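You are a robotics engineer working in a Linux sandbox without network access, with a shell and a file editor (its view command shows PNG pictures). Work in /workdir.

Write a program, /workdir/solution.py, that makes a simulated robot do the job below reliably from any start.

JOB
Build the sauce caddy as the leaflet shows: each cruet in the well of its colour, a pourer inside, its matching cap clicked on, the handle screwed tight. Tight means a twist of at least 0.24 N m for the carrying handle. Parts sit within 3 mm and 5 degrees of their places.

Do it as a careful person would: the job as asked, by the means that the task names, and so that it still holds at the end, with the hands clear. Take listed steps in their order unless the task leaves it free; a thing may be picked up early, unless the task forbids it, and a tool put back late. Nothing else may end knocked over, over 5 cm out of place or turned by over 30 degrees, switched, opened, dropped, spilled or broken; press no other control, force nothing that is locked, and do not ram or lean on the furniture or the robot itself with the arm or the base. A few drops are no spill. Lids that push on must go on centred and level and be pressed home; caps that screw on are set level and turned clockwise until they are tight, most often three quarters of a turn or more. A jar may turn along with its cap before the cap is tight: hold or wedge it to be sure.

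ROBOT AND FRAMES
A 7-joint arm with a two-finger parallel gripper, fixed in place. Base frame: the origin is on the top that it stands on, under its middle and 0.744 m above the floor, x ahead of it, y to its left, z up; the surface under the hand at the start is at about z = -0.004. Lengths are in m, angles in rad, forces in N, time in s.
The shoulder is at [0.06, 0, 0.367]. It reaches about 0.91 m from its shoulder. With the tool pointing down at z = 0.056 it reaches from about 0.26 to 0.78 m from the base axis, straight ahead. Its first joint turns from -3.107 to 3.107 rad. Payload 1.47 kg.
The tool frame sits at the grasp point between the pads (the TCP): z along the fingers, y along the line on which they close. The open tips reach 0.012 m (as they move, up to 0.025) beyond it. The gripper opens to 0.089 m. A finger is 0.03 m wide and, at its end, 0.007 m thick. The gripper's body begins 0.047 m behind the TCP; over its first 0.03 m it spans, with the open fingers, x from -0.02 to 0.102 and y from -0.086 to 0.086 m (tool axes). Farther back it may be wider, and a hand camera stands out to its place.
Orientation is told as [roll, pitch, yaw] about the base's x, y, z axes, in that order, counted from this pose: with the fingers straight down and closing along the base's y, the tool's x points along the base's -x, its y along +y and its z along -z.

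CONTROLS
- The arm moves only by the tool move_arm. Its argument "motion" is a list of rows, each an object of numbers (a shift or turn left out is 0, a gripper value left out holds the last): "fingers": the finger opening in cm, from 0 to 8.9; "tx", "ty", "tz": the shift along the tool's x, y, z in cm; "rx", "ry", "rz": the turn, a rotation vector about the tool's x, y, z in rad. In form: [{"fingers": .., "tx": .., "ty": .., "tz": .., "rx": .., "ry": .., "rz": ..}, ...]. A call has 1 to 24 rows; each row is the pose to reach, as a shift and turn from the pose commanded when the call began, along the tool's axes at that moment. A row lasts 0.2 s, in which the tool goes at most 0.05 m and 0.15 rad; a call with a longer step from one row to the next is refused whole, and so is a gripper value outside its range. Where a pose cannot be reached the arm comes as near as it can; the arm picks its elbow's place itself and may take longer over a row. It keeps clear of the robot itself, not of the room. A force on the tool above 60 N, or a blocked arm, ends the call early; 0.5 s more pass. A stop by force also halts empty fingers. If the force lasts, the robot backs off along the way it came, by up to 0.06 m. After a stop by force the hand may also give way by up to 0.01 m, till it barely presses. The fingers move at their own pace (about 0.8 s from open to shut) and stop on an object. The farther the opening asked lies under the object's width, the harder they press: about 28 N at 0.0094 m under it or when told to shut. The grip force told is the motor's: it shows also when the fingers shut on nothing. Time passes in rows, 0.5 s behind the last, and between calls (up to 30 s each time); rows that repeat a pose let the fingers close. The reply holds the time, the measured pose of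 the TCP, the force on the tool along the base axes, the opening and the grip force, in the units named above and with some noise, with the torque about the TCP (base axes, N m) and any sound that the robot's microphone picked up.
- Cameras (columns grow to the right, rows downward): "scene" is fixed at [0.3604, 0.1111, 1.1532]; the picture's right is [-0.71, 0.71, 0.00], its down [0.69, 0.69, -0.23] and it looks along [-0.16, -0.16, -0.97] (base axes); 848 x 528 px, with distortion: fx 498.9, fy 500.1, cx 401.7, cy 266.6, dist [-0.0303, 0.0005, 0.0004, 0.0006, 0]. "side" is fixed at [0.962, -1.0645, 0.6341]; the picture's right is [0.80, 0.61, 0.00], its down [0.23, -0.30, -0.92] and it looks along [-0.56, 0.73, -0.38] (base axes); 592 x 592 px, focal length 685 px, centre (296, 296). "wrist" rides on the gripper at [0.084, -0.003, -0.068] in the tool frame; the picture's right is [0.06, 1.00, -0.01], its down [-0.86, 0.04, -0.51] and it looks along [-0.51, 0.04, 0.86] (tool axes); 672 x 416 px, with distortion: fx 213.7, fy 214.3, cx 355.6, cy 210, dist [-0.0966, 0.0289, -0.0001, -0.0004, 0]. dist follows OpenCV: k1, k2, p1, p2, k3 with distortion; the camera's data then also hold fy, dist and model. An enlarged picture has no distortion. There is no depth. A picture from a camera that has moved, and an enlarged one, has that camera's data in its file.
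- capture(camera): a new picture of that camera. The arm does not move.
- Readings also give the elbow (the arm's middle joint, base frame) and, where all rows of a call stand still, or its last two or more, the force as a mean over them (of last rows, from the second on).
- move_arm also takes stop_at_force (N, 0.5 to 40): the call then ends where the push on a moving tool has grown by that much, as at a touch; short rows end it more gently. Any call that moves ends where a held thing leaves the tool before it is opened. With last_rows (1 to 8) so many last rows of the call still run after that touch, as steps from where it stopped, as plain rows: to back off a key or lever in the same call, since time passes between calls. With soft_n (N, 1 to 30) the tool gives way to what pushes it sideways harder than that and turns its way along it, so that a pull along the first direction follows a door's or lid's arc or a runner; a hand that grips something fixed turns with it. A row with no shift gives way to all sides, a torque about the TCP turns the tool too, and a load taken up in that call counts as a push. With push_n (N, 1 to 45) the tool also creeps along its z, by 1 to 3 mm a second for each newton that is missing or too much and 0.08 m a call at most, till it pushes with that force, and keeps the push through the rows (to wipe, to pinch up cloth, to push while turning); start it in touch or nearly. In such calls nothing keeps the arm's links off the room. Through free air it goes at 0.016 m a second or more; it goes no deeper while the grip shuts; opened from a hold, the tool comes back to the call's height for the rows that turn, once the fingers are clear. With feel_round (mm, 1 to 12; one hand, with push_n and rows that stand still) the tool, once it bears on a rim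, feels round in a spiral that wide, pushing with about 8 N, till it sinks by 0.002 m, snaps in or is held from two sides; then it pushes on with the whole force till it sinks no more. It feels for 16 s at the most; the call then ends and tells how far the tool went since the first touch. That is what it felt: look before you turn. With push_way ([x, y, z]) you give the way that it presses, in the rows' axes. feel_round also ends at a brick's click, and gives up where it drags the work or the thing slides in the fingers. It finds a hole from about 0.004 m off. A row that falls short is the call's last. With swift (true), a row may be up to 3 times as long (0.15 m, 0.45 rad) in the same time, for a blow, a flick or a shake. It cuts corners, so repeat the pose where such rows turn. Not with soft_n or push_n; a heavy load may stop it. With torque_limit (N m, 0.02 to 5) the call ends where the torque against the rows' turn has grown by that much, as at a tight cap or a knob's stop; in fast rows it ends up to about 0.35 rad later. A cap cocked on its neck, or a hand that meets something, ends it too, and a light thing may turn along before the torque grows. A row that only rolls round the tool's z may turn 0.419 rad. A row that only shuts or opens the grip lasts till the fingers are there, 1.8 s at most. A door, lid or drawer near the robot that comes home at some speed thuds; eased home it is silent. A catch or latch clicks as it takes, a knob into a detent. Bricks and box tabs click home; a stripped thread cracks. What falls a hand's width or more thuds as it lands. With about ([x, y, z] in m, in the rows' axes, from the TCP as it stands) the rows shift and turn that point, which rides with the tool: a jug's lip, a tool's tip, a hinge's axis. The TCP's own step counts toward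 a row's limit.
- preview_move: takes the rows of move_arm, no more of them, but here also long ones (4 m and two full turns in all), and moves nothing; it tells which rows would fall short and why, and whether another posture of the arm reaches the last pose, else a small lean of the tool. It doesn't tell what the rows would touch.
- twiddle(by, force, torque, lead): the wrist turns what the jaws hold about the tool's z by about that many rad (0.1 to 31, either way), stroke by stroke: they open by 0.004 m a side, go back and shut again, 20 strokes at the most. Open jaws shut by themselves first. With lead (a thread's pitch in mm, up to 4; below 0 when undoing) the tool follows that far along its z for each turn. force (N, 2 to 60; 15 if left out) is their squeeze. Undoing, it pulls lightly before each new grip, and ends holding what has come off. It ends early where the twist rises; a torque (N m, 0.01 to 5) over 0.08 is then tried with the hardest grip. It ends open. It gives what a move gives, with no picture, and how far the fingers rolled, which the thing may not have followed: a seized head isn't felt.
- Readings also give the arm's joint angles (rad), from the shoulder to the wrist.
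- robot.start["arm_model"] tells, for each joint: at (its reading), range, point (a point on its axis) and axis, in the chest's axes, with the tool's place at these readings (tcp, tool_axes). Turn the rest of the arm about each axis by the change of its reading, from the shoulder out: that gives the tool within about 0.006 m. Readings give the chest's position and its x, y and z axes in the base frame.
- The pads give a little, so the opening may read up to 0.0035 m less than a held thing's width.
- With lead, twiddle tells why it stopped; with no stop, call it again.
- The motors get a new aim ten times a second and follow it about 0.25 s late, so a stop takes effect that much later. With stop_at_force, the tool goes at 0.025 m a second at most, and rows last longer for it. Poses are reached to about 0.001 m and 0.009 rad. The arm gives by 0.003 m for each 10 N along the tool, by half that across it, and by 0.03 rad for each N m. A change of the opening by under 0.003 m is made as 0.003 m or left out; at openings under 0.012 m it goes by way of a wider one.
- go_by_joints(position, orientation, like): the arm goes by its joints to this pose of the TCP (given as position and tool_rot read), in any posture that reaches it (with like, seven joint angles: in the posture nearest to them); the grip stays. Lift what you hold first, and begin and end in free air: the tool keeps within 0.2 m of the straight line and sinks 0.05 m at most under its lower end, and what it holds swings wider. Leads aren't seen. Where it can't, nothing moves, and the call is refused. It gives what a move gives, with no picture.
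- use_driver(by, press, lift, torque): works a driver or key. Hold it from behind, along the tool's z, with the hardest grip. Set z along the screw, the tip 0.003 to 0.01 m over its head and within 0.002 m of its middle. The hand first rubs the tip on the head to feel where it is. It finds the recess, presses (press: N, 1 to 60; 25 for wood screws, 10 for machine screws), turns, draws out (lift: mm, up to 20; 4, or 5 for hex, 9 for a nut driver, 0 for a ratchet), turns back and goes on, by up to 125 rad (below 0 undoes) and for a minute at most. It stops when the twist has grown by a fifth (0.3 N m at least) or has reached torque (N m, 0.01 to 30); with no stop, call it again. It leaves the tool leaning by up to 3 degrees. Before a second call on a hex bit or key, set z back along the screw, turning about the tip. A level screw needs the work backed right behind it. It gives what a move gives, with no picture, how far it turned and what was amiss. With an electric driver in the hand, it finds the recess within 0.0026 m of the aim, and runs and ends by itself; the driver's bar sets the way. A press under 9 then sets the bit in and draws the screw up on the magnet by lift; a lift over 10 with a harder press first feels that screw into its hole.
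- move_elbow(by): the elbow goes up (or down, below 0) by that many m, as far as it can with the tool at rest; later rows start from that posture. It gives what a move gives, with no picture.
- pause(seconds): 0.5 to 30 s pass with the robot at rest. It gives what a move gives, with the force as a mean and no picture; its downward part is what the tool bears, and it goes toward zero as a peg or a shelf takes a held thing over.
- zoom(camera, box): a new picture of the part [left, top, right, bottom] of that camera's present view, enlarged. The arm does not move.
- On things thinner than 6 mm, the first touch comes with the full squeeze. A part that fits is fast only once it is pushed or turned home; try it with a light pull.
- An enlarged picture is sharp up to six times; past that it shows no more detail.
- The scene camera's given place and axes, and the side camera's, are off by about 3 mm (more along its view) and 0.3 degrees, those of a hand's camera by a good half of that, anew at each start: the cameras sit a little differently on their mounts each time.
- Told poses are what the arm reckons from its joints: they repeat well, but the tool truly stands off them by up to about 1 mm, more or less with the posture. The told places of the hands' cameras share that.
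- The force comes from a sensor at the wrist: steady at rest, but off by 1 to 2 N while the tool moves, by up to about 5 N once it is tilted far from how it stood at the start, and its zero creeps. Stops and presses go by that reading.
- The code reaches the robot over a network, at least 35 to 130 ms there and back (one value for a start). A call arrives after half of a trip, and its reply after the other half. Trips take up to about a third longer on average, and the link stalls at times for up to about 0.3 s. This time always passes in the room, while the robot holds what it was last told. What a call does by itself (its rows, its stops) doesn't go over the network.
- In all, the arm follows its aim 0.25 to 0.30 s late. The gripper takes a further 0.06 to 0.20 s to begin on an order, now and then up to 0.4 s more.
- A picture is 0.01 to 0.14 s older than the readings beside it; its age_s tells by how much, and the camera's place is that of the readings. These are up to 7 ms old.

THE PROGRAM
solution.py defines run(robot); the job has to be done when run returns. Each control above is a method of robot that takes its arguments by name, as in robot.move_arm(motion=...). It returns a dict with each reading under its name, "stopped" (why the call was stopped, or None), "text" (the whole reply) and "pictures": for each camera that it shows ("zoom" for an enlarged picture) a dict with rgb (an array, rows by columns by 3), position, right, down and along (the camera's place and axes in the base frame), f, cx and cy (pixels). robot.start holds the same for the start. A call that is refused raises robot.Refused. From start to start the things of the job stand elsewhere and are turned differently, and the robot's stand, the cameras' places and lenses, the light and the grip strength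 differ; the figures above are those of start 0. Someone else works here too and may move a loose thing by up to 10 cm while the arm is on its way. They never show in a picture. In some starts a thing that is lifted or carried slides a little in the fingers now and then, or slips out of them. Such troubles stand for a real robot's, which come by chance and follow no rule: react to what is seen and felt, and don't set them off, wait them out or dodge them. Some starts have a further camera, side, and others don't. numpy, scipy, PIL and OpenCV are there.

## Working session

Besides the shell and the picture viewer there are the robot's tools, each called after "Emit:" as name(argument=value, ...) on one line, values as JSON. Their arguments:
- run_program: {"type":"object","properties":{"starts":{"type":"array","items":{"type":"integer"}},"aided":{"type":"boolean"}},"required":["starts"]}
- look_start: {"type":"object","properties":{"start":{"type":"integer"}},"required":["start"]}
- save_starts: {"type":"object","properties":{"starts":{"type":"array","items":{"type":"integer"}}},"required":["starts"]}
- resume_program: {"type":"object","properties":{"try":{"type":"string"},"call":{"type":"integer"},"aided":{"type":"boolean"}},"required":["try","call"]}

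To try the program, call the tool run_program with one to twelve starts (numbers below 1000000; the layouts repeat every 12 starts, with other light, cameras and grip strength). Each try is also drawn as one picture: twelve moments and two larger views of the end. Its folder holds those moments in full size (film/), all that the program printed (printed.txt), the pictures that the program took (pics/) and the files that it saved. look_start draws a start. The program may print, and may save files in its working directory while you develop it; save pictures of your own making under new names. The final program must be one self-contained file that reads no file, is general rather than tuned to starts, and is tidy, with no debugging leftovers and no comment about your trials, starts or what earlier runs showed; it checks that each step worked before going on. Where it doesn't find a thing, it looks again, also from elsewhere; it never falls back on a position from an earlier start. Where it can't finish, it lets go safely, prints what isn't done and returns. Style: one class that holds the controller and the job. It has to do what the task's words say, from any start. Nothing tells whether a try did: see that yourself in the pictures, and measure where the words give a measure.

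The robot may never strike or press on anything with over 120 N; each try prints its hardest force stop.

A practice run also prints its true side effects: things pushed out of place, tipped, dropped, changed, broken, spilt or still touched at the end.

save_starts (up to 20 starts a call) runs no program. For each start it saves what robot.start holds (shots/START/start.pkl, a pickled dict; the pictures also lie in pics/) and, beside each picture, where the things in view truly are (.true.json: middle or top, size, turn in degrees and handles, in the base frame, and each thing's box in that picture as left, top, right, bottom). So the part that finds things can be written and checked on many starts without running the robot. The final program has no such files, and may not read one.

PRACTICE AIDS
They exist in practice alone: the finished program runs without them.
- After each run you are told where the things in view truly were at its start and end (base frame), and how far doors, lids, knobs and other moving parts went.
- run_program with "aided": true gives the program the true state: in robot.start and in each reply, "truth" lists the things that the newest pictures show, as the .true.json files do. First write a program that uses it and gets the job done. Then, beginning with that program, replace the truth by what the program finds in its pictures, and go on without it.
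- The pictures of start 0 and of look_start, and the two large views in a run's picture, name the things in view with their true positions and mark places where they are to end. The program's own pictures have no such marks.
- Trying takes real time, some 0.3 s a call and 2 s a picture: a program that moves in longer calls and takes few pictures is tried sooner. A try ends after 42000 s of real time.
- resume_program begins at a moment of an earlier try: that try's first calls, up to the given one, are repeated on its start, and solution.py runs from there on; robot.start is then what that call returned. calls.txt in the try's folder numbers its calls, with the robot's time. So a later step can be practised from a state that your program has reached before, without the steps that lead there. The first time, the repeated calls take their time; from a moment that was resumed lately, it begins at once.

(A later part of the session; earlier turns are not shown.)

View /workdir/runs/029_start7206/film.png

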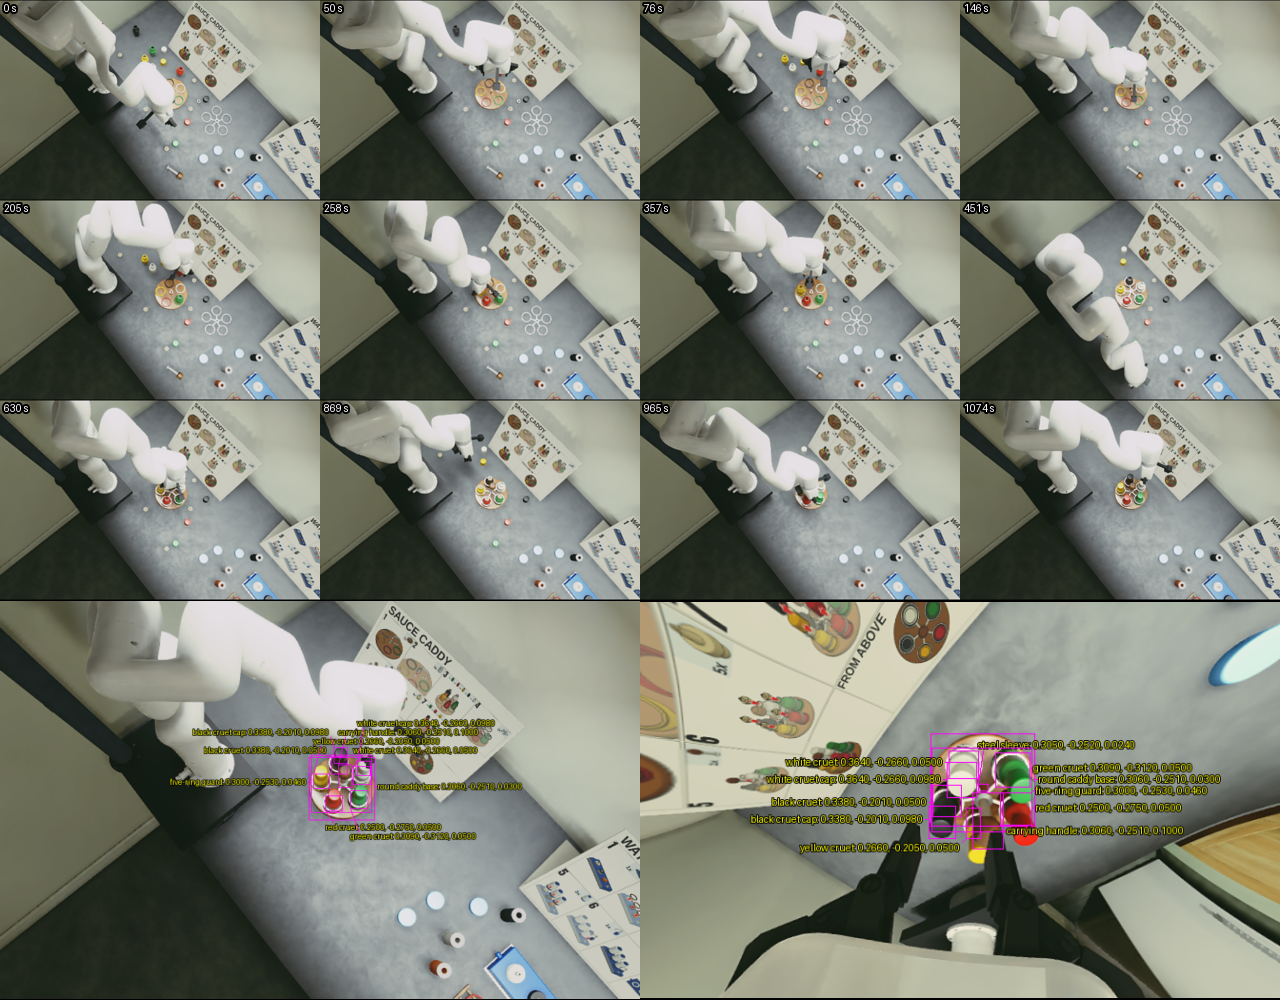

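Emit:
run_program(starts=[7208,31401,31405,31407,31408,31409,31410,31411,31412,31413])

```text
start 7208: the program ran to its end; ended at 1101 s after 774 calls; force stops 0; side effects: none; picture: runs/030_start7208/film.png
truly, at the start (base frame, m): round caddy base middle [0.261, -0.309, 0.025], turned 111.0 degrees; steel sleeve middle [0.502, -0.052, 0.002], turned 81.0 degrees; five-ring guard middle [0.376, -0.554, -0.002], turned -99.0 degrees; white cruet middle [0.403, -0.115, 0.026], turned -167.0 degrees; pourer middle [0.045, -0.588, 0.004], turned 43.0 degrees; black cruet middle [0.347, -0.117, 0.026], turned 119.0 degrees; pourer middle [0.233, -0.599, 0.004], turned -43.0 degrees; yellow cruet middle [0.242, -0.064, 0.026], turned -107.0 degrees; pourer middle [0.27, 0.015, 0.004], turned 81.0 degrees; red cruet middle [0.082, -0.201, 0.026], turned 26.0 degrees; pourer middle [0.376, 0.033, 0.004], turned 33.0 degrees; green cruet middle [0.342, -0.031, 0.026], turned -49.0 degrees; pourer middle [0.096, -0.262, 0.004], turned -128.0 degrees; carrying handle middle [0.017, -0.485, 0.005], turned -42.0 degrees; white cruet cap middle [0.076, -0.383, 0.006], turned -147.0 degrees; black cruet cap middle [0.116, -0.641, 0.006], turned -7.0 degrees
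truly, at the end (base frame, m): round caddy base middle [0.261, -0.309, 0.025], turned 110.0 degrees; steel sleeve middle [0.261, -0.309, 0.019], turned -49.0 degrees; five-ring guard middle [0.265, -0.31, 0.039], turned -106.0 degrees; white cruet middle [0.21, -0.329, 0.043], turned -77.0 degrees; pourer middle [0.263, -0.364, 0.083], turned -65.0 degrees; black cruet middle [0.263, -0.364, 0.043], turned 19.0 degrees; pourer middle [0.292, -0.263, 0.083], turned 40.0 degrees; yellow cruet middle [0.314, -0.324, 0.043], turned 26.0 degrees; pourer middle [0.314, -0.325, 0.083], turned 78.0 degrees; red cruet middle [0.292, -0.263, 0.043], turned 131.0 degrees; green cruet middle [0.227, -0.267, 0.043], turned -91.0 degrees; pourer middle [0.227, -0.267, 0.083], turned -75.0 degrees; carrying handle middle [0.261, -0.309, 0.089], turned 19.0 degrees; white cruet cap middle [0.21, -0.329, 0.087], turned -126.0 degrees; black cruet cap middle [0.263, -0.364, 0.087], turned 99.0 degrees; yellow cruet cap middle [0.314, -0.324, 0.087], turned -132.0 degrees
Trying again: the cruet slipped out of the fingers.
The caddy is built.

start 31401: the program ran to its end; ended at 1178 s after 763 calls; force stops 0; side effects: none; picture: runs/030_start31401/film.png
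truly, at the start (base frame, m): round caddy base middle [0.31, 0.123, 0.038], turned -32.0 degrees; steel sleeve middle [0.158, 0.064, 0.012], turned 101.0 degrees; five-ring guard middle [0.534, -0.042, 0.007], turned -32.0 degrees; white cruet middle [0.27, 0.349, 0.039], turned -29.0 degrees; pourer middle [0.497, -0.255, 0.014], turned 154.0 degrees; black cruet middle [0.178, 0.16, 0.039], turned 105.0 degrees; pourer middle [-0.044, 0.376, 0.014], turned -70.0 degrees; yellow cruet middle [0.17, 0.38, 0.039], turned -46.0 degrees; pourer middle [0.4, -0.171, 0.014], turned -14.0 degrees; red cruet middle [0.214, -0.171, 0.039], turned 69.0 degrees; pourer middle [0.161, 0.433, 0.014], turned 152.0 degrees; green cruet middle [0.157, 0.266, 0.039], turned -118.0 degrees; pourer middle [0.437, 0.204, 0.014], turned -41.0 degrees; carrying handle middle [0.23, -0.055, 0.016], turned -31.0 degrees; white cruet cap middle [0.493, -0.172, 0.016], turned -72.0 degrees; black cruet cap middle [0.211, 0.232, 0.016], turned -75.0 degrees
truly, at the end (base frame, m): round caddy base middle [0.311, 0.123, 0.038], turned -32.0 degrees; steel sleeve middle [0.311, 0.123, 0.031], turned 85.0 degrees; five-ring guard middle [0.317, 0.122, 0.054], turned -105.0 degrees; white cruet middle [0.345, 0.174, 0.058], turned 55.0 degrees; pourer middle [0.274, 0.171, 0.103], turned -135.0 degrees; black cruet middle [0.273, 0.171, 0.058], turned -174.0 degrees; yellow cruet middle [0.255, 0.101, 0.058], turned 17.0 degrees; pourer middle [0.316, 0.061, 0.103], turned -76.0 degrees; red cruet middle [0.316, 0.061, 0.058], turned -85.0 degrees; green cruet middle [0.372, 0.108, 0.058], turned 122.0 degrees; pourer middle [0.371, 0.108, 0.103], turned 39.0 degrees; carrying handle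 middle [0.311, 0.123, 0.11], turned -135.0 degrees; white cruet cap middle [0.345, 0.174, 0.107], turned -63.0 degrees; black cruet cap middle [0.273, 0.171, 0.107], turned -94.0 degrees; yellow cruet cap middle [0.255, 0.101, 0.107], turned -100.0 degrees; red cruet cap middle [0.316, 0.061, 0.107], turned -58.0 degrees
Trying again: the cruet is not where it was.
The caddy is built.

start 31405: the program ran to its end; ended at 1113 s after 745 calls; force stops 0; side effects: none; picture: runs/030_start31405/film.png
truly, at the start (base frame, m): round caddy base middle [0.363, 0.091, 0.032], turned -50.0 degrees; steel sleeve middle [0.495, -0.138, 0.007], turned -134.0 degrees; five-ring guard middle [0.621, -0.059, 0.001], turned -60.0 degrees; white cruet middle [0.321, 0.263, 0.034], turned 177.0 degrees; pourer middle [0.56, 0.109, 0.008], turned -112.0 degrees; black cruet middle [0.245, 0.322, 0.034], turned -141.0 degrees; pourer middle [0.389, -0.217, 0.008], turned 71.0 degrees; yellow cruet middle [0.041, 0.329, 0.034], turned -116.0 degrees; pourer middle [0.162, 0.481, 0.008], turned 76.0 degrees; red cruet middle [0.248, -0.118, 0.034], turned 139.0 degrees; pourer middle [0.128, 0.388, 0.008], turned 47.0 degrees; green cruet middle [0.234, 0.189, 0.034], turned -74.0 degrees; pourer middle [0.385, 0.261, 0.008], turned -135.0 degrees; carrying handle middle [0.523, -0.346, 0.01], turned 122.0 degrees; white cruet cap middle [0.456, 0.208, 0.01], turned 5.0 degrees; black cruet cap middle [0.32, -0.1, 0.01], turned -34.0 degrees
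truly, at the end (base frame, m): round caddy base middle [0.362, 0.091, 0.032], turned -50.0 degrees; steel sleeve middle [0.362, 0.092, 0.026], turned -108.0 degrees; five-ring guard middle [0.368, 0.095, 0.049], turned -52.0 degrees; white cruet middle [0.411, 0.131, 0.053], turned 135.0 degrees; pourer middle [0.347, 0.031, 0.099], turned -100.0 degrees; black cruet middle [0.339, 0.151, 0.053], turned -137.0 degrees; pourer middle [0.301, 0.088, 0.099], turned -81.0 degrees; yellow cruet middle [0.301, 0.088, 0.053], turned 34.0 degrees; pourer middle [0.411, 0.13, 0.099], turned 120.0 degrees; red cruet middle [0.347, 0.031, 0.053], turned 13.0 degrees; pourer middle [0.339, 0.151, 0.099], turned -167.0 degrees; green cruet middle [0.416, 0.058, 0.053], turned 109.0 degrees; pourer middle [0.416, 0.058, 0.099], turned 31.0 degrees; carrying handle middle [0.362, 0.091, 0.106], turned 146.0 degrees; white cruet cap middle [0.411, 0.131, 0.103], turned 93.0 degrees; black cruet cap middle [0.339, 0.151, 0.103], turned 67.0 degrees
Trying again: the cap is not where it was.
The caddy is built.

start 31407: the program ran to its end; ended at 1102 s after 734 calls; force stops 0; side effects: none; picture: runs/030_start31407/film.png
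truly, at the start (base frame, m): round caddy base middle [0.279, -0.288, 0.039], turned -84.0 degrees; steel sleeve middle [0.37, -0.455, 0.013], turned 180.0 degrees; five-ring guard middle [0.325, -0.575, 0.008], turned -18.0 degrees; white cruet middle [0.277, 0.015, 0.04], turned -112.0 degrees; pourer middle [0.097, -0.485, 0.015], turned -22.0 degrees; black cruet middle [0.223, -0.105, 0.04], turned -93.0 degrees; pourer middle [0.149, -0.682, 0.015], turned 55.0 degrees; yellow cruet middle [0.397, -0.189, 0.04], turned -25.0 degrees; pourer middle [0.144, -0.377, 0.015], turned -78.0 degrees; red cruet middle [0.153, -0.166, 0.04], turned 153.0 degrees; pourer middle [0.299, -0.069, 0.015], turned -109.0 degrees; green cruet middle [0.443, -0.07, 0.04], turned 15.0 degrees; pourer middle [0.116, -0.255, 0.015], turned 156.0 degrees; carrying handle middle [0.405, -0.358, 0.016], turned -114.0 degrees; white cruet cap middle [0.297, 0.123, 0.017], turned 179.0 degrees; black cruet cap middle [0.141, -0.564, 0.017], turned 141.0 degrees
truly, at the end (base frame, m): round caddy base middle [0.262, -0.245, 0.039], turned -84.0 degrees; steel sleeve middle [0.262, -0.245, 0.032], turned 52.0 degrees; five-ring guard middle [0.268, -0.244, 0.055], turned -84.0 degrees; white cruet middle [0.325, -0.239, 0.059], turned -39.0 degrees; pourer middle [0.275, -0.185, 0.105], turned 126.0 degrees; black cruet middle [0.275, -0.185, 0.059], turned 33.0 degrees; pourer middle [0.325, -0.239, 0.105], turned -19.0 degrees; yellow cruet middle [0.209, -0.215, 0.059], turned 86.0 degrees; pourer middle [0.216, -0.285, 0.105], turned -121.0 degrees; red cruet middle [0.216, -0.285, 0.059], turned 64.0 degrees; pourer middle [0.208, -0.215, 0.105], turned -165.0 degrees;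 green cruet middle [0.287, -0.302, 0.059], turned -36.0 degrees; pourer middle [0.287, -0.303, 0.105], turned -137.0 degrees; carrying handle middle [0.262, -0.245, 0.111], turned 109.0 degrees; white cruet cap middle [0.325, -0.239, 0.109], turned 92.0 degrees; black cruet cap middle [0.275, -0.185, 0.109], turned 173.0 degrees
Trying again: the sleeve slipped out of the fingers.
The caddy is built.

start 31408: the program ran to its end; ended at 960 s after 663 calls; force stops 0; side effects: none; picture: runs/030_start31408/film.png
truly, at the start (base frame, m): round caddy base middle [0.302, -0.292, 0.03], turned -99.0 degrees; steel sleeve middle [0.089, -0.513, 0.005], turned -5.0 degrees; five-ring guard middle [0.397, -0.591, 0.0], turned 6.0 degrees; white cruet middle [0.251, -0.433, 0.031], turned 65.0 degrees; pourer middle [0.207, -0.558, 0.006], turned -147.0 degrees; black cruet middle [0.275, -0.018, 0.031], turned 98.0 degrees; pourer middle [0.155, -0.204, 0.006], turned 141.0 degrees; yellow cruet middle [0.339, 0.081, 0.031], turned -119.0 degrees; pourer middle [0.413, 0.066, 0.006], turned -86.0 degrees; red cruet middle [0.349, -0.131, 0.031], turned 174.0 degrees; pourer middle [0.371, -0.475, 0.006], turned -15.0 degrees; green cruet middle [0.184, -0.056, 0.031], turned -116.0 degrees; pourer middle [0.144, -0.452, 0.006], turned 26.0 degrees; carrying handle middle [-0.028, -0.569, 0.008], turned 156.0 degrees; white cruet cap middle [0.107, -0.366, 0.008], turned -113.0 degrees; black cruet cap middle [0.423, -0.064, 0.008], turned -51.0 degrees
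truly, at the end (base frame, m): round caddy base middle [0.302, -0.292, 0.03], turned -99.0 degrees; steel sleeve middle [0.303, -0.292, 0.023], turned 6.0 degrees; five-ring guard middle [0.298, -0.288, 0.045], turned 44.0 degrees; white cruet middle [0.363, -0.303, 0.049], turned 43.0 degrees; pourer middle [0.331, -0.238, 0.093], turned 59.0 degrees; black cruet middle [0.331, -0.239, 0.049], turned -84.0 degrees; pourer middle [0.31, -0.351, 0.093], turned -162.0 degrees; yellow cruet middle [0.26, -0.25, 0.049], turned -162.0 degrees; pourer middle [0.363, -0.303, 0.093], turned 137.0 degrees; red cruet middle [0.25, -0.319, 0.049], turned 122.0 degrees; pourer middle [0.25, -0.319, 0.093], turned -88.0 degrees; green cruet middle [0.311, -0.351, 0.049], turned -157.0 degrees; pourer middle [0.26, -0.25, 0.093], turned -83.0 degrees; carrying handle middle [0.302, -0.292, 0.1], turned 55.0 degrees; white cruet cap middle [0.363, -0.303, 0.098], turned -179.0 degrees; black cruet cap middle [0.331, -0.239, 0.098], turned -107.0 degrees
The caddy is built.

start 31409: the program ran to its end; ended at 1244 s after 824 calls; force stops 0; side effects: none; picture: runs/030_start31409/film.png
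truly, at the start (base frame, m): round caddy base middle [0.291, -0.291, 0.027], turned -87.0 degrees; steel sleeve middle [0.153, -0.375, 0.004], turned 67.0 degrees; five-ring guard middle [0.321, -0.539, -0.001], turned -124.0 degrees; white cruet middle [0.155, -0.292, 0.028], turned -148.0 degrees; pourer middle [0.186, -0.508, 0.005], turned -75.0 degrees; black cruet middle [0.363, 0.145, 0.028], turned 145.0 degrees; pourer middle [0.375, 0.006, 0.005], turned 158.0 degrees; yellow cruet middle [0.426, -0.031, 0.028], turned -125.0 degrees; pourer middle [0.526, 0.124, 0.005], turned -167.0 degrees; red cruet middle [0.378, -0.147, 0.028], turned -89.0 degrees; pourer middle [0.044, -0.472, 0.005], turned 178.0 degrees; green cruet middle [0.516, -0.015, 0.028], turned 5.0 degrees; pourer middle [0.124, -0.514, 0.005], turned -95.0 degrees; carrying handle middle [0.248, -0.417, 0.006], turned 178.0 degrees; white cruet cap middle [0.054, -0.163, 0.007], turned 28.0 degrees; black cruet cap middle [0.427, -0.31, 0.007], turned 23.0 degrees
truly, at the end (base frame, m): round caddy base middle [0.29, -0.291, 0.027], turned -87.0 degrees; steel sleeve middle [0.291, -0.291, 0.021], turned 75.0 degrees; five-ring guard middle [0.295, -0.29, 0.041], turned -88.0 degrees; white cruet middle [0.345, -0.289, 0.045], turned 82.0 degrees; pourer middle [0.311, -0.343, 0.086], turned -112.0 degrees; black cruet middle [0.305, -0.238, 0.045], turned -87.0 degrees; pourer middle [0.305, -0.238, 0.086], turned -91.0 degrees; yellow cruet middle [0.245, -0.261, 0.045], turned 167.0 degrees; pourer middle [0.346, -0.289, 0.086], turned 148.0 degrees; red cruet middle [0.248, -0.326, 0.045], turned -142.0 degrees; pourer middle [0.245, -0.261, 0.086], turned 174.0 degrees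; green cruet middle [0.311, -0.344, 0.045], turned -168.0 degrees; pourer middle [0.248, -0.326, 0.086], turned 84.0 degrees; carrying handle middle [0.29, -0.291, 0.092], turned 146.0 degrees; white cruet cap middle [0.345, -0.289, 0.089], turned -30.0 degrees; black cruet cap middle [0.305, -0.238, 0.089], turned 62.0 degrees
Trying again: the guard slipped out of the fingers.
Trying again: the pourer is not where it was.
Trying again: the cap slipped out of the fingers.
The caddy is built.

start 31410: the program ran to its end; ended at 1188 s after 752 calls; force stops 0; side effects: none; picture: runs/030_start31410/film.png
truly, at the start (base frame, m): round caddy base middle [0.305, -0.252, 0.03], turned -104.0 degrees; steel sleeve middle [0.39, -0.388, 0.006], turned -179.0 degrees; five-ring guard middle [0.391, -0.528, 0.001], turned 27.0 degrees; white cruet middle [0.32, -0.074, 0.032], turned -45.0 degrees; pourer middle [0.138, -0.23, 0.007], turned -56.0 degrees; black cruet middle [0.404, 0.182, 0.032], turned 98.0 degrees; pourer middle [0.459, -0.279, 0.007], turned -100.0 degrees; yellow cruet middle [0.321, -0.005, 0.032], turned 96.0 degrees; pourer middle [0.234, 0.126, 0.007], turned 84.0 degrees; red cruet middle [0.426, -0.192, 0.032], turned -161.0 degrees; pourer middle [0.086, -0.466, 0.007], turned 122.0 degrees; green cruet middle [0.391, 0.009, 0.032], turned -80.0 degrees; pourer middle [0.328, -0.389, 0.007], turned 110.0 degrees; carrying handle middle [0.039, -0.583, 0.009], turned 105.0 degrees; white cruet cap middle [0.454, -0.021, 0.009], turned 98.0 degrees; black cruet cap middle [0.433, -0.406, 0.009], turned -65.0 degrees
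truly, at the end (base frame, m): round caddy base middle [0.303, -0.251, 0.03], turned -101.0 degrees; steel sleeve middle [0.303, -0.251, 0.024], turned 159.0 degrees; five-ring guard middle [0.306, -0.246, 0.046], turned -29.0 degrees; white cruet middle [0.36, -0.262, 0.05], turned -26.0 degrees; pourer middle [0.263, -0.208, 0.094], turned -87.0 degrees; black cruet middle [0.332, -0.199, 0.05], turned 37.0 degrees; pourer middle [0.249, -0.277, 0.094], turned -114.0 degrees; yellow cruet middle [0.263, -0.208, 0.05], turned -29.0 degrees; red cruet middle [0.249, -0.277, 0.05], turned -177.0 degrees; pourer middle [0.332, -0.199, 0.094], turned -136.0 degrees; green cruet middle [0.312, -0.309, 0.05], turned -164.0 degrees; pourer middle [0.312, -0.309, 0.094], turned 105.0 degrees; carrying handle middle [0.303, -0.251, 0.1], turned 10.0 degrees; white cruet cap middle [0.36, -0.262, 0.098], turned 144.0 degrees; black cruet cap middle [0.332, -0.199, 0.098], turned -28.0 degrees; yellow cruet cap middle [0.263, -0.208, 0.098], turned 61.0 degrees
Trying again: the pourer is not where it was.
The caddy is built.

start 31411: the program ran to its end; ended at 1206 s after 813 calls; force stops 0; side effects: none; picture: runs/030_start31411/film.png
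truly, at the start (base frame, m): round caddy base middle [0.296, -0.285, 0.034], turned -104.0 degrees; steel sleeve middle [0.419, -0.133, 0.01], turned 139.0 degrees; five-ring guard middle [0.39, -0.565, 0.005], turned -89.0 degrees; white cruet middle [0.423, -0.351, 0.035], turned 112.0 degrees; pourer middle [0.21, -0.488, 0.011], turned -75.0 degrees; black cruet middle [0.102, -0.235, 0.035], turned -6.0 degrees; pourer middle [0.168, -0.305, 0.011], turned -140.0 degrees; yellow cruet middle [0.367, 0.143, 0.035], turned -112.0 degrees; pourer middle [0.252, -0.165, 0.011], turned -12.0 degrees; red cruet middle [0.4, 0.017, 0.035], turned -118.0 degrees; pourer middle [0.277, -0.111, 0.011], turned -25.0 degrees; green cruet middle [0.203, -0.037, 0.035], turned -51.0 degrees; pourer middle [0.13, -0.484, 0.011], turned -57.0 degrees; carrying handle middle [0.052, -0.433, 0.013], turned 172.0 degrees; white cruet cap middle [0.134, -0.587, 0.013], turned 4.0 degrees; black cruet cap middle [0.255, -0.529, 0.013], turned 105.0 degrees
truly, at the end (base frame, m): round caddy base middle [0.296, -0.285, 0.034], turned -105.0 degrees; steel sleeve middle [0.297, -0.286, 0.028], turned -114.0 degrees; five-ring guard middle [0.302, -0.287, 0.049], turned -105.0 degrees; white cruet middle [0.352, -0.301, 0.053], turned 145.0 degrees; pourer middle [0.329, -0.237, 0.096], turned 40.0 degrees; black cruet middle [0.328, -0.237, 0.053], turned 102.0 degrees; pourer middle [0.242, -0.307, 0.096], turned -121.0 degrees; yellow cruet middle [0.26, -0.24, 0.053], turned 36.0 degrees; pourer middle [0.301, -0.344, 0.096], turned -160.0 degrees; red cruet middle [0.242, -0.307, 0.053], turned 145.0 degrees; pourer middle [0.26, -0.24, 0.096], turned -41.0 degrees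; green cruet middle [0.301, -0.344, 0.053], turned -134.0 degrees; pourer middle [0.352, -0.301, 0.096], turned -21.0 degrees; carrying handle middle [0.296, -0.285, 0.102], turned 11.0 degrees; white cruet cap middle [0.352, -0.301, 0.1], turned 144.0 degrees; black cruet cap middle [0.328, -0.237, 0.1], turned 142.0 degrees
Trying again: the cap slipped out of the fingers.
Trying again: the cap slipped out of the fingers.
The caddy is built.

start 31412: the program ran to its end; ended at 1069 s after 689 calls; force stops 0; side effects: none; picture: runs/030_start31412/film.png
truly, at the start (base frame, m): round caddy base middle [0.261, -0.309, 0.025], turned 111.0 degrees; steel sleeve middle [0.502, -0.052, 0.002], turned 81.0 degrees; five-ring guard middle [0.376, -0.554, -0.002], turned -99.0 degrees; white cruet middle [0.404, -0.115, 0.026], turned -167.0 degrees; pourer middle [0.045, -0.588, 0.004], turned 43.0 degrees; black cruet middle [0.347, -0.117, 0.026], turned 119.0 degrees; pourer middle [0.234, -0.599, 0.004], turned -43.0 degrees; yellow cruet middle [0.242, -0.064, 0.026], turned -107.0 degrees; pourer middle [0.27, 0.015, 0.004], turned 81.0 degrees; red cruet middle [0.082, -0.2, 0.026], turned 26.0 degrees; pourer middle [0.376, 0.033, 0.004], turned 33.0 degrees; green cruet middle [0.342, -0.03, 0.026], turned -49.0 degrees; pourer middle [0.096, -0.262, 0.004], turned -128.0 degrees; carrying handle middle [0.017, -0.484, 0.005], turned -42.0 degrees; white cruet cap middle [0.076, -0.383, 0.006], turned -147.0 degrees; black cruet cap middle [0.116, -0.641, 0.006], turned -7.0 degrees
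truly, at the end (base frame, m): round caddy base middle [0.261, -0.309, 0.025], turned 111.0 degrees; steel sleeve middle [0.261, -0.308, 0.019], turned -63.0 degrees; five-ring guard middle [0.265, -0.305, 0.039], turned -34.0 degrees; white cruet middle [0.209, -0.328, 0.043], turned 77.0 degrees; pourer middle [0.265, -0.364, 0.083], turned -58.0 degrees; black cruet middle [0.265, -0.364, 0.043], turned -13.0 degrees; pourer middle [0.292, -0.263, 0.083], turned 66.0 degrees; yellow cruet middle [0.315, -0.323, 0.043], turned -157.0 degrees; pourer middle [0.315, -0.322, 0.083], turned 87.0 degrees; red cruet middle [0.292, -0.263, 0.043], turned 139.0 degrees; pourer middle [0.209, -0.329, 0.083], turned -50.0 degrees; green cruet middle [0.228, -0.266, 0.043], turned -85.0 degrees; pourer middle [0.228, -0.266, 0.083], turned -97.0 degrees; carrying handle middle [0.261, -0.309, 0.089], turned 28.0 degrees; white cruet cap middle [0.209, -0.328, 0.087], turned -82.0 degrees; black cruet cap middle [0.265, -0.364, 0.087], turned 138.0 degrees
The caddy is built.

start 31413: the program ran to its end; ended at 1130 s after 744 calls; force stops 0; side effects: none; picture: runs/030_start31413/film.png
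truly, at the start (base frame, m): round caddy base middle [0.31, 0.123, 0.038], turned -32.0 degrees; steel sleeve middle [0.158, 0.064, 0.012], turned 101.0 degrees; five-ring guard middle [0.534, -0.042, 0.007], turned -32.0 degrees; white cruet middle [0.27, 0.349, 0.039], turned -29.0 degrees; pourer middle [0.497, -0.255, 0.014], turned 154.0 degrees; black cruet middle [0.178, 0.16, 0.039], turned 105.0 degrees; pourer middle [-0.044, 0.376, 0.014], turned -70.0 degrees; yellow cruet middle [0.17, 0.38, 0.039], turned -46.0 degrees; pourer middle [0.4, -0.171, 0.014], turned -14.0 degrees; red cruet middle [0.214, -0.171, 0.039], turned 69.0 degrees; green cruet middle [0.157, 0.266, 0.039], turned -118.0 degrees; pourer middle [0.437, 0.204, 0.014], turned -41.0 degrees; carrying handle middle [0.23, -0.055, 0.016], turned -31.0 degrees; white cruet cap middle [0.493, -0.172, 0.016], turned -72.0 degrees; black cruet cap middle [0.211, 0.232, 0.016], turned -75.0 degrees; yellow cruet cap middle [0.495, 0.101, 0.016], turned 177.0 degrees
truly, at the end (base frame, m): round caddy base middle [0.31, 0.122, 0.038], turned -32.0 degrees; steel sleeve middle [0.31, 0.123, 0.031], turned 70.0 degrees; five-ring guard middle [0.316, 0.121, 0.054], turned -105.0 degrees; white cruet middle [0.343, 0.175, 0.058], turned -57.0 degrees; pourer middle [0.271, 0.17, 0.103], turned -142.0 degrees; black cruet middle [0.271, 0.17, 0.058], turned 175.0 degrees; yellow cruet middle [0.253, 0.1, 0.058], turned 73.0 degrees; pourer middle [0.314, 0.062, 0.103], turned -67.0 degrees; red cruet middle [0.313, 0.062, 0.058], turned 51.0 degrees; green cruet middle [0.369, 0.106, 0.058], turned 80.0 degrees; pourer middle [0.369, 0.107, 0.103], turned 37.0 degrees; carrying handle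 middle [0.31, 0.122, 0.11], turned 22.0 degrees; white cruet cap middle [0.343, 0.175, 0.107], turned -19.0 degrees; black cruet cap middle [0.271, 0.17, 0.107], turned -84.0 degrees; yellow cruet cap middle [0.253, 0.1, 0.107], turned -100.0 degrees; red cruet cap middle [0.313, 0.062, 0.107], turned -67.0 degrees
Trying again: the cruet did not go in.
The caddy is built.
```

```bash
cd /workdir && cp solution.py dev/solution_030.py; grep "confirm view[0-9]* base" runs/030_start31407/log.txt | awk '{gsub(/[\[\],]/,""); if ($10*$10+$11*$11>4) print}' | cut -c1-150; grep -m3 -E "POSE|> pick|LEAFLET" runs/030_start31407/log.txt | cut -c1-150;  grep -A1 -m1 "> insert" runs/030_start31407/log.txt | cut -c1-150; echo; grep -B22 -A14 "did not go in" runs/030_start31413/log.txt | grep -v go_by | cut -c1-200
```

```text
 586.7 #356   confirm view98 base 0.36 shown 0.27 d -5.7 3.7 -0.4 yaw 0.093
1091.1 #725   confirm view177 base 0.50 shown 0.97 d 0.3 2.1 -0.6 yaw 0.001
 121.8 #65  LEAFLET [0.2, -0.253, 0.185, 6.125] 0.438 22.8998
 121.8 #65  > pick sleeve/None@[369.0, -456.2, 1.2] P[0.0, 0.0, 0.019, 0.0, 3.142]
 121.8 #66   POSE P[0.369, -0.456, 0.035, 1.5, 0.0] cost 3.1133 3.1133
 173.3 #78  > insert P[0.0, 0.0, 0.019, 0.0, 3.142] True
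 173.3 #79   POSE P[0.263, -0.248, 0.055, 0.0, 0.004] cost 2.6036 2.6036

 217.2 #124  > insert P[-0.05, -0.036, 0.019, 0.318, 3.142] True
 217.2 #125   POSE P[0.315, 0.062, 0.07, 2.249, 0.012] cost 0.6861 0.6861
 217.2 #126   . m2  P[0.215, -0.171, 0.155, -1.798, 0.0] g43.7 F [0.1, 0.2, -1.1] Mz 0.00 q -0.6 -0.5 -0.3 3.1 -0.3 0.6 -1.6 ;  
 219.1 #127   . m9  P[0.257, -0.134, 0.162, -0.92, 0.0] g43.7 F [-0.2, 0.1, -1.2] Mz 0.00 q -0.5 -0.5 -0.1 3.0 -0.1 0.6 -0.9 ;  
 221.6 #128   . m7  P[0.286, -0.093, 0.165, -0.216, 0.009] g43.7 F [-0.1, 0.1, -1.3] Mz 0.00 q -0.5 -0.5 0.1 3.0 0.1 0.6 -0.3 ;  
 223.6 #129   . m7  P[0.306, -0.046, 0.169, 0.486, -0.004] g43.7 F [0.2, 0.1, -1.0] Mz -0.01 q -0.5 -0.5 0.4 3.0 0.3 0.6 0.3 ;  
 226.8 #131   . m9  P[0.317, 0.012, 0.174, 1.355, 0.002] g43.7 F [-0.1, 0.0, -1.3] Mz -0.01 q -0.3 -0.5 0.4 3.0 0.3 0.6 1.2 ;  
 230.3 #133   . m10  P[0.315, 0.062, 0.179, 2.253, 0.014] g43.7 F [0.2, 0.2, -1.2] Mz 0.00 q -0.1 -0.5 0.4 2.9 0.3 0.7 2.1 ;  
 234.1 #135   confirm view39 base 0.78 shown 0.64 d [0.2, 0.1, -0.1] yaw 0.000
 234.1 #136   GRIP view40 cruet 0.6594 [0.4593, -0.4143, -0.6339] -0.0081
 234.1 #137   . m1  P[0.315, 0.062, 0.171, 2.252, 0.012] g43.7 F [-0.1, 0.1, -0.8] Mz -0.01 q 0.1 -0.4 0.1 3.0 0.1 0.6 2.2 ;  
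 235.7 #138   . m5 {'stop_at_force': 6} P[0.314, 0.062, 0.081, 2.252, -0.006] g43.7 F [-0.4, 0.1, -0.8] Mz -0.01 q 0.1 0.0 0.2 3.0 -0.0 0.1 2.2 ;  
 239.9 #139   . m7 {'stop_at_force': 5} P[0.315, 0.061, 0.076, 2.249, 0.002] g43.7 F [-0.3, 0.3, 1.0] Mz 0.00 q 0.1 0.1 0.1 3.0 -0.1 0.1 2.3 ; STOP stopped in row 4: the force
 241.3 #139   SHORT cruet [0.0464, -0.3621, 5.3765]
 241.3 #140   . m5 {'stop_at_force': 8} P[0.314, 0.062, 0.076, 2.25, 0.002] g43.7 F [-0.9, -0.1, 1.6] Mz 0.01 q 0.1 0.1 0.1 3.0 -0.1 0.1 2.3 ; STOP stopped in row 2: the force
 242.4 #140   SHORT cruet [-0.0536, -0.2621, 5.2765]
 242.4 #140   > feel_in P[0.315, 0.062, 0.07, 2.251, 0.004] False
 242.4 #141    . m3 {'push_n': 10, 'feel_round': 4, 'push_way': [-0.0019999986666669333, 0.0019999946666709335, 0.9999960000053333]} P[0.313, 0.06, 0.075, 2.198, 0.007] g43.7 F [2.0, 1.5, 5.5] Mz -0.0
 259.7 #141   FELT cruet [-1.8536, -1.3621, 4.6765]
 259.7 #141  PRINT Trying again: the cruet did not go in.
 259.7 #141  > back_off
 259.7 #142   . m4  P[0.31, 0.059, 0.143, 2.195, 0.009] g43.7 F [0.2, 0.1, -1.1] Mz -0.01 q 0.2 -0.3 0.1 3.0 0.0 0.5 2.2 ;  
 261.3 #142  > insert P[-0.05, -0.036, 0.019, 0.318, 3.142] True
 261.3 #143   POSE P[0.316, 0.062, 0.07, -0.451, 0.004] cost 0.9471 0.9471
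 261.3 #144   . m1  P[0.31, 0.059, 0.157, 2.197, 0.016] g43.7 F [-0.3, -0.1, -1.2] Mz -0.01 q 0.2 -0.4 0.1 3.0 0.0 0.5 2.2 ;  
 262.4 #145   . m18  P[0.314, 0.06, 0.168, 0.906, -0.0] g43.7 F [0.2, 0.2, -1.1] Mz -0.02 q 0.4 -0.4 -0.2 3.0 -0.1 0.6 1.0 ;  
 266.6 #146   . m19  P[0.316, 0.062, 0.178, -0.45, 0.005] g43.7 F [0.2, 0.5, -0.7] Mz -0.02 q 0.6 -0.5 -0.5 2.9 -0.3 0.7 -0.2 ;  
 272.3 #148   confirm view41 base 0.72 shown 0.99 d [-0.8, -0.9, 0.1] yaw -0.005
 272.3 #149   GRIP view42 cruet 0.5713 [0.0533, -1.4809, -4.2265] 0.015
 272.3 #150   . m1  P[0.314, 0.062, 0.175, -0.447, 0.021] g43.7 F [0.0, 0.3, -0.9] Mz 0.00 q 0.4 -0.5 -0.2 3.0 -0.1 0.6 -0.4 ;  
 273.9 #151   . m5 {'stop_at_force': 6} P[0.315, 0.061, 0.086, -0.449, 0.021] g43.7 F [0.3, 0.1, -0.5] Mz -0.01 q 0.5 0.0 -0.2 3.0 0.1 0.1 -0.5 ;  
 278.0 #152   . m7 {'stop_at_force': 5} P[0.314, 0.062, 0.075, -0.445, 0.017] g43.7 F [0.0, -0.1, 1.0] Mz 0.00 q 0.5 0.1 -0.2 3.0 0.2 0.1 -0.6 ; STOP stopped in row 6: the force
 279.9 #152   SHORT cruet [-0.2432, 0.3303, 0.1805]
```

```bash
cd /workdir && ls && wc -l src/* && cat dev/build.sh && ls -d runs/* 2>/dev/null | tail -5
```

```text
dev
pics
runs
shots
solution.py
src
start0
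  125 src/10_head.py
  352 src/20_arm.py
  428 src/30_vision.py
  158 src/40_survey.py
  541 src/50_job.py
 1604 total
#!/bin/bash
# build.sh [final]
cd /workdir
python3 - "$1" <<'P'
import sys,glob
s='\n'.join(open(f).read().rstrip('\n')+'\n' for f in sorted(glob.glob('src/*.py')))
open('dev/clean.py','w').write(s)
if sys.argv[1]=='final': s=''.join(l for l in s.splitlines(True) if 'self.log(' not in l)
if sys.argv[1]!='final': s+=open('dev/trace.py').read()
if sys.argv[1] not in('','final'): s+=open(sys.argv[1]).read()
open('solution.py','w').write(s); compile(s,'solution.py','exec'); print(len(s.split('\n')),'lines')
P
runs/030_start31410
runs/030_start31411
runs/030_start31412
runs/030_start31413
runs/030_start7208
```

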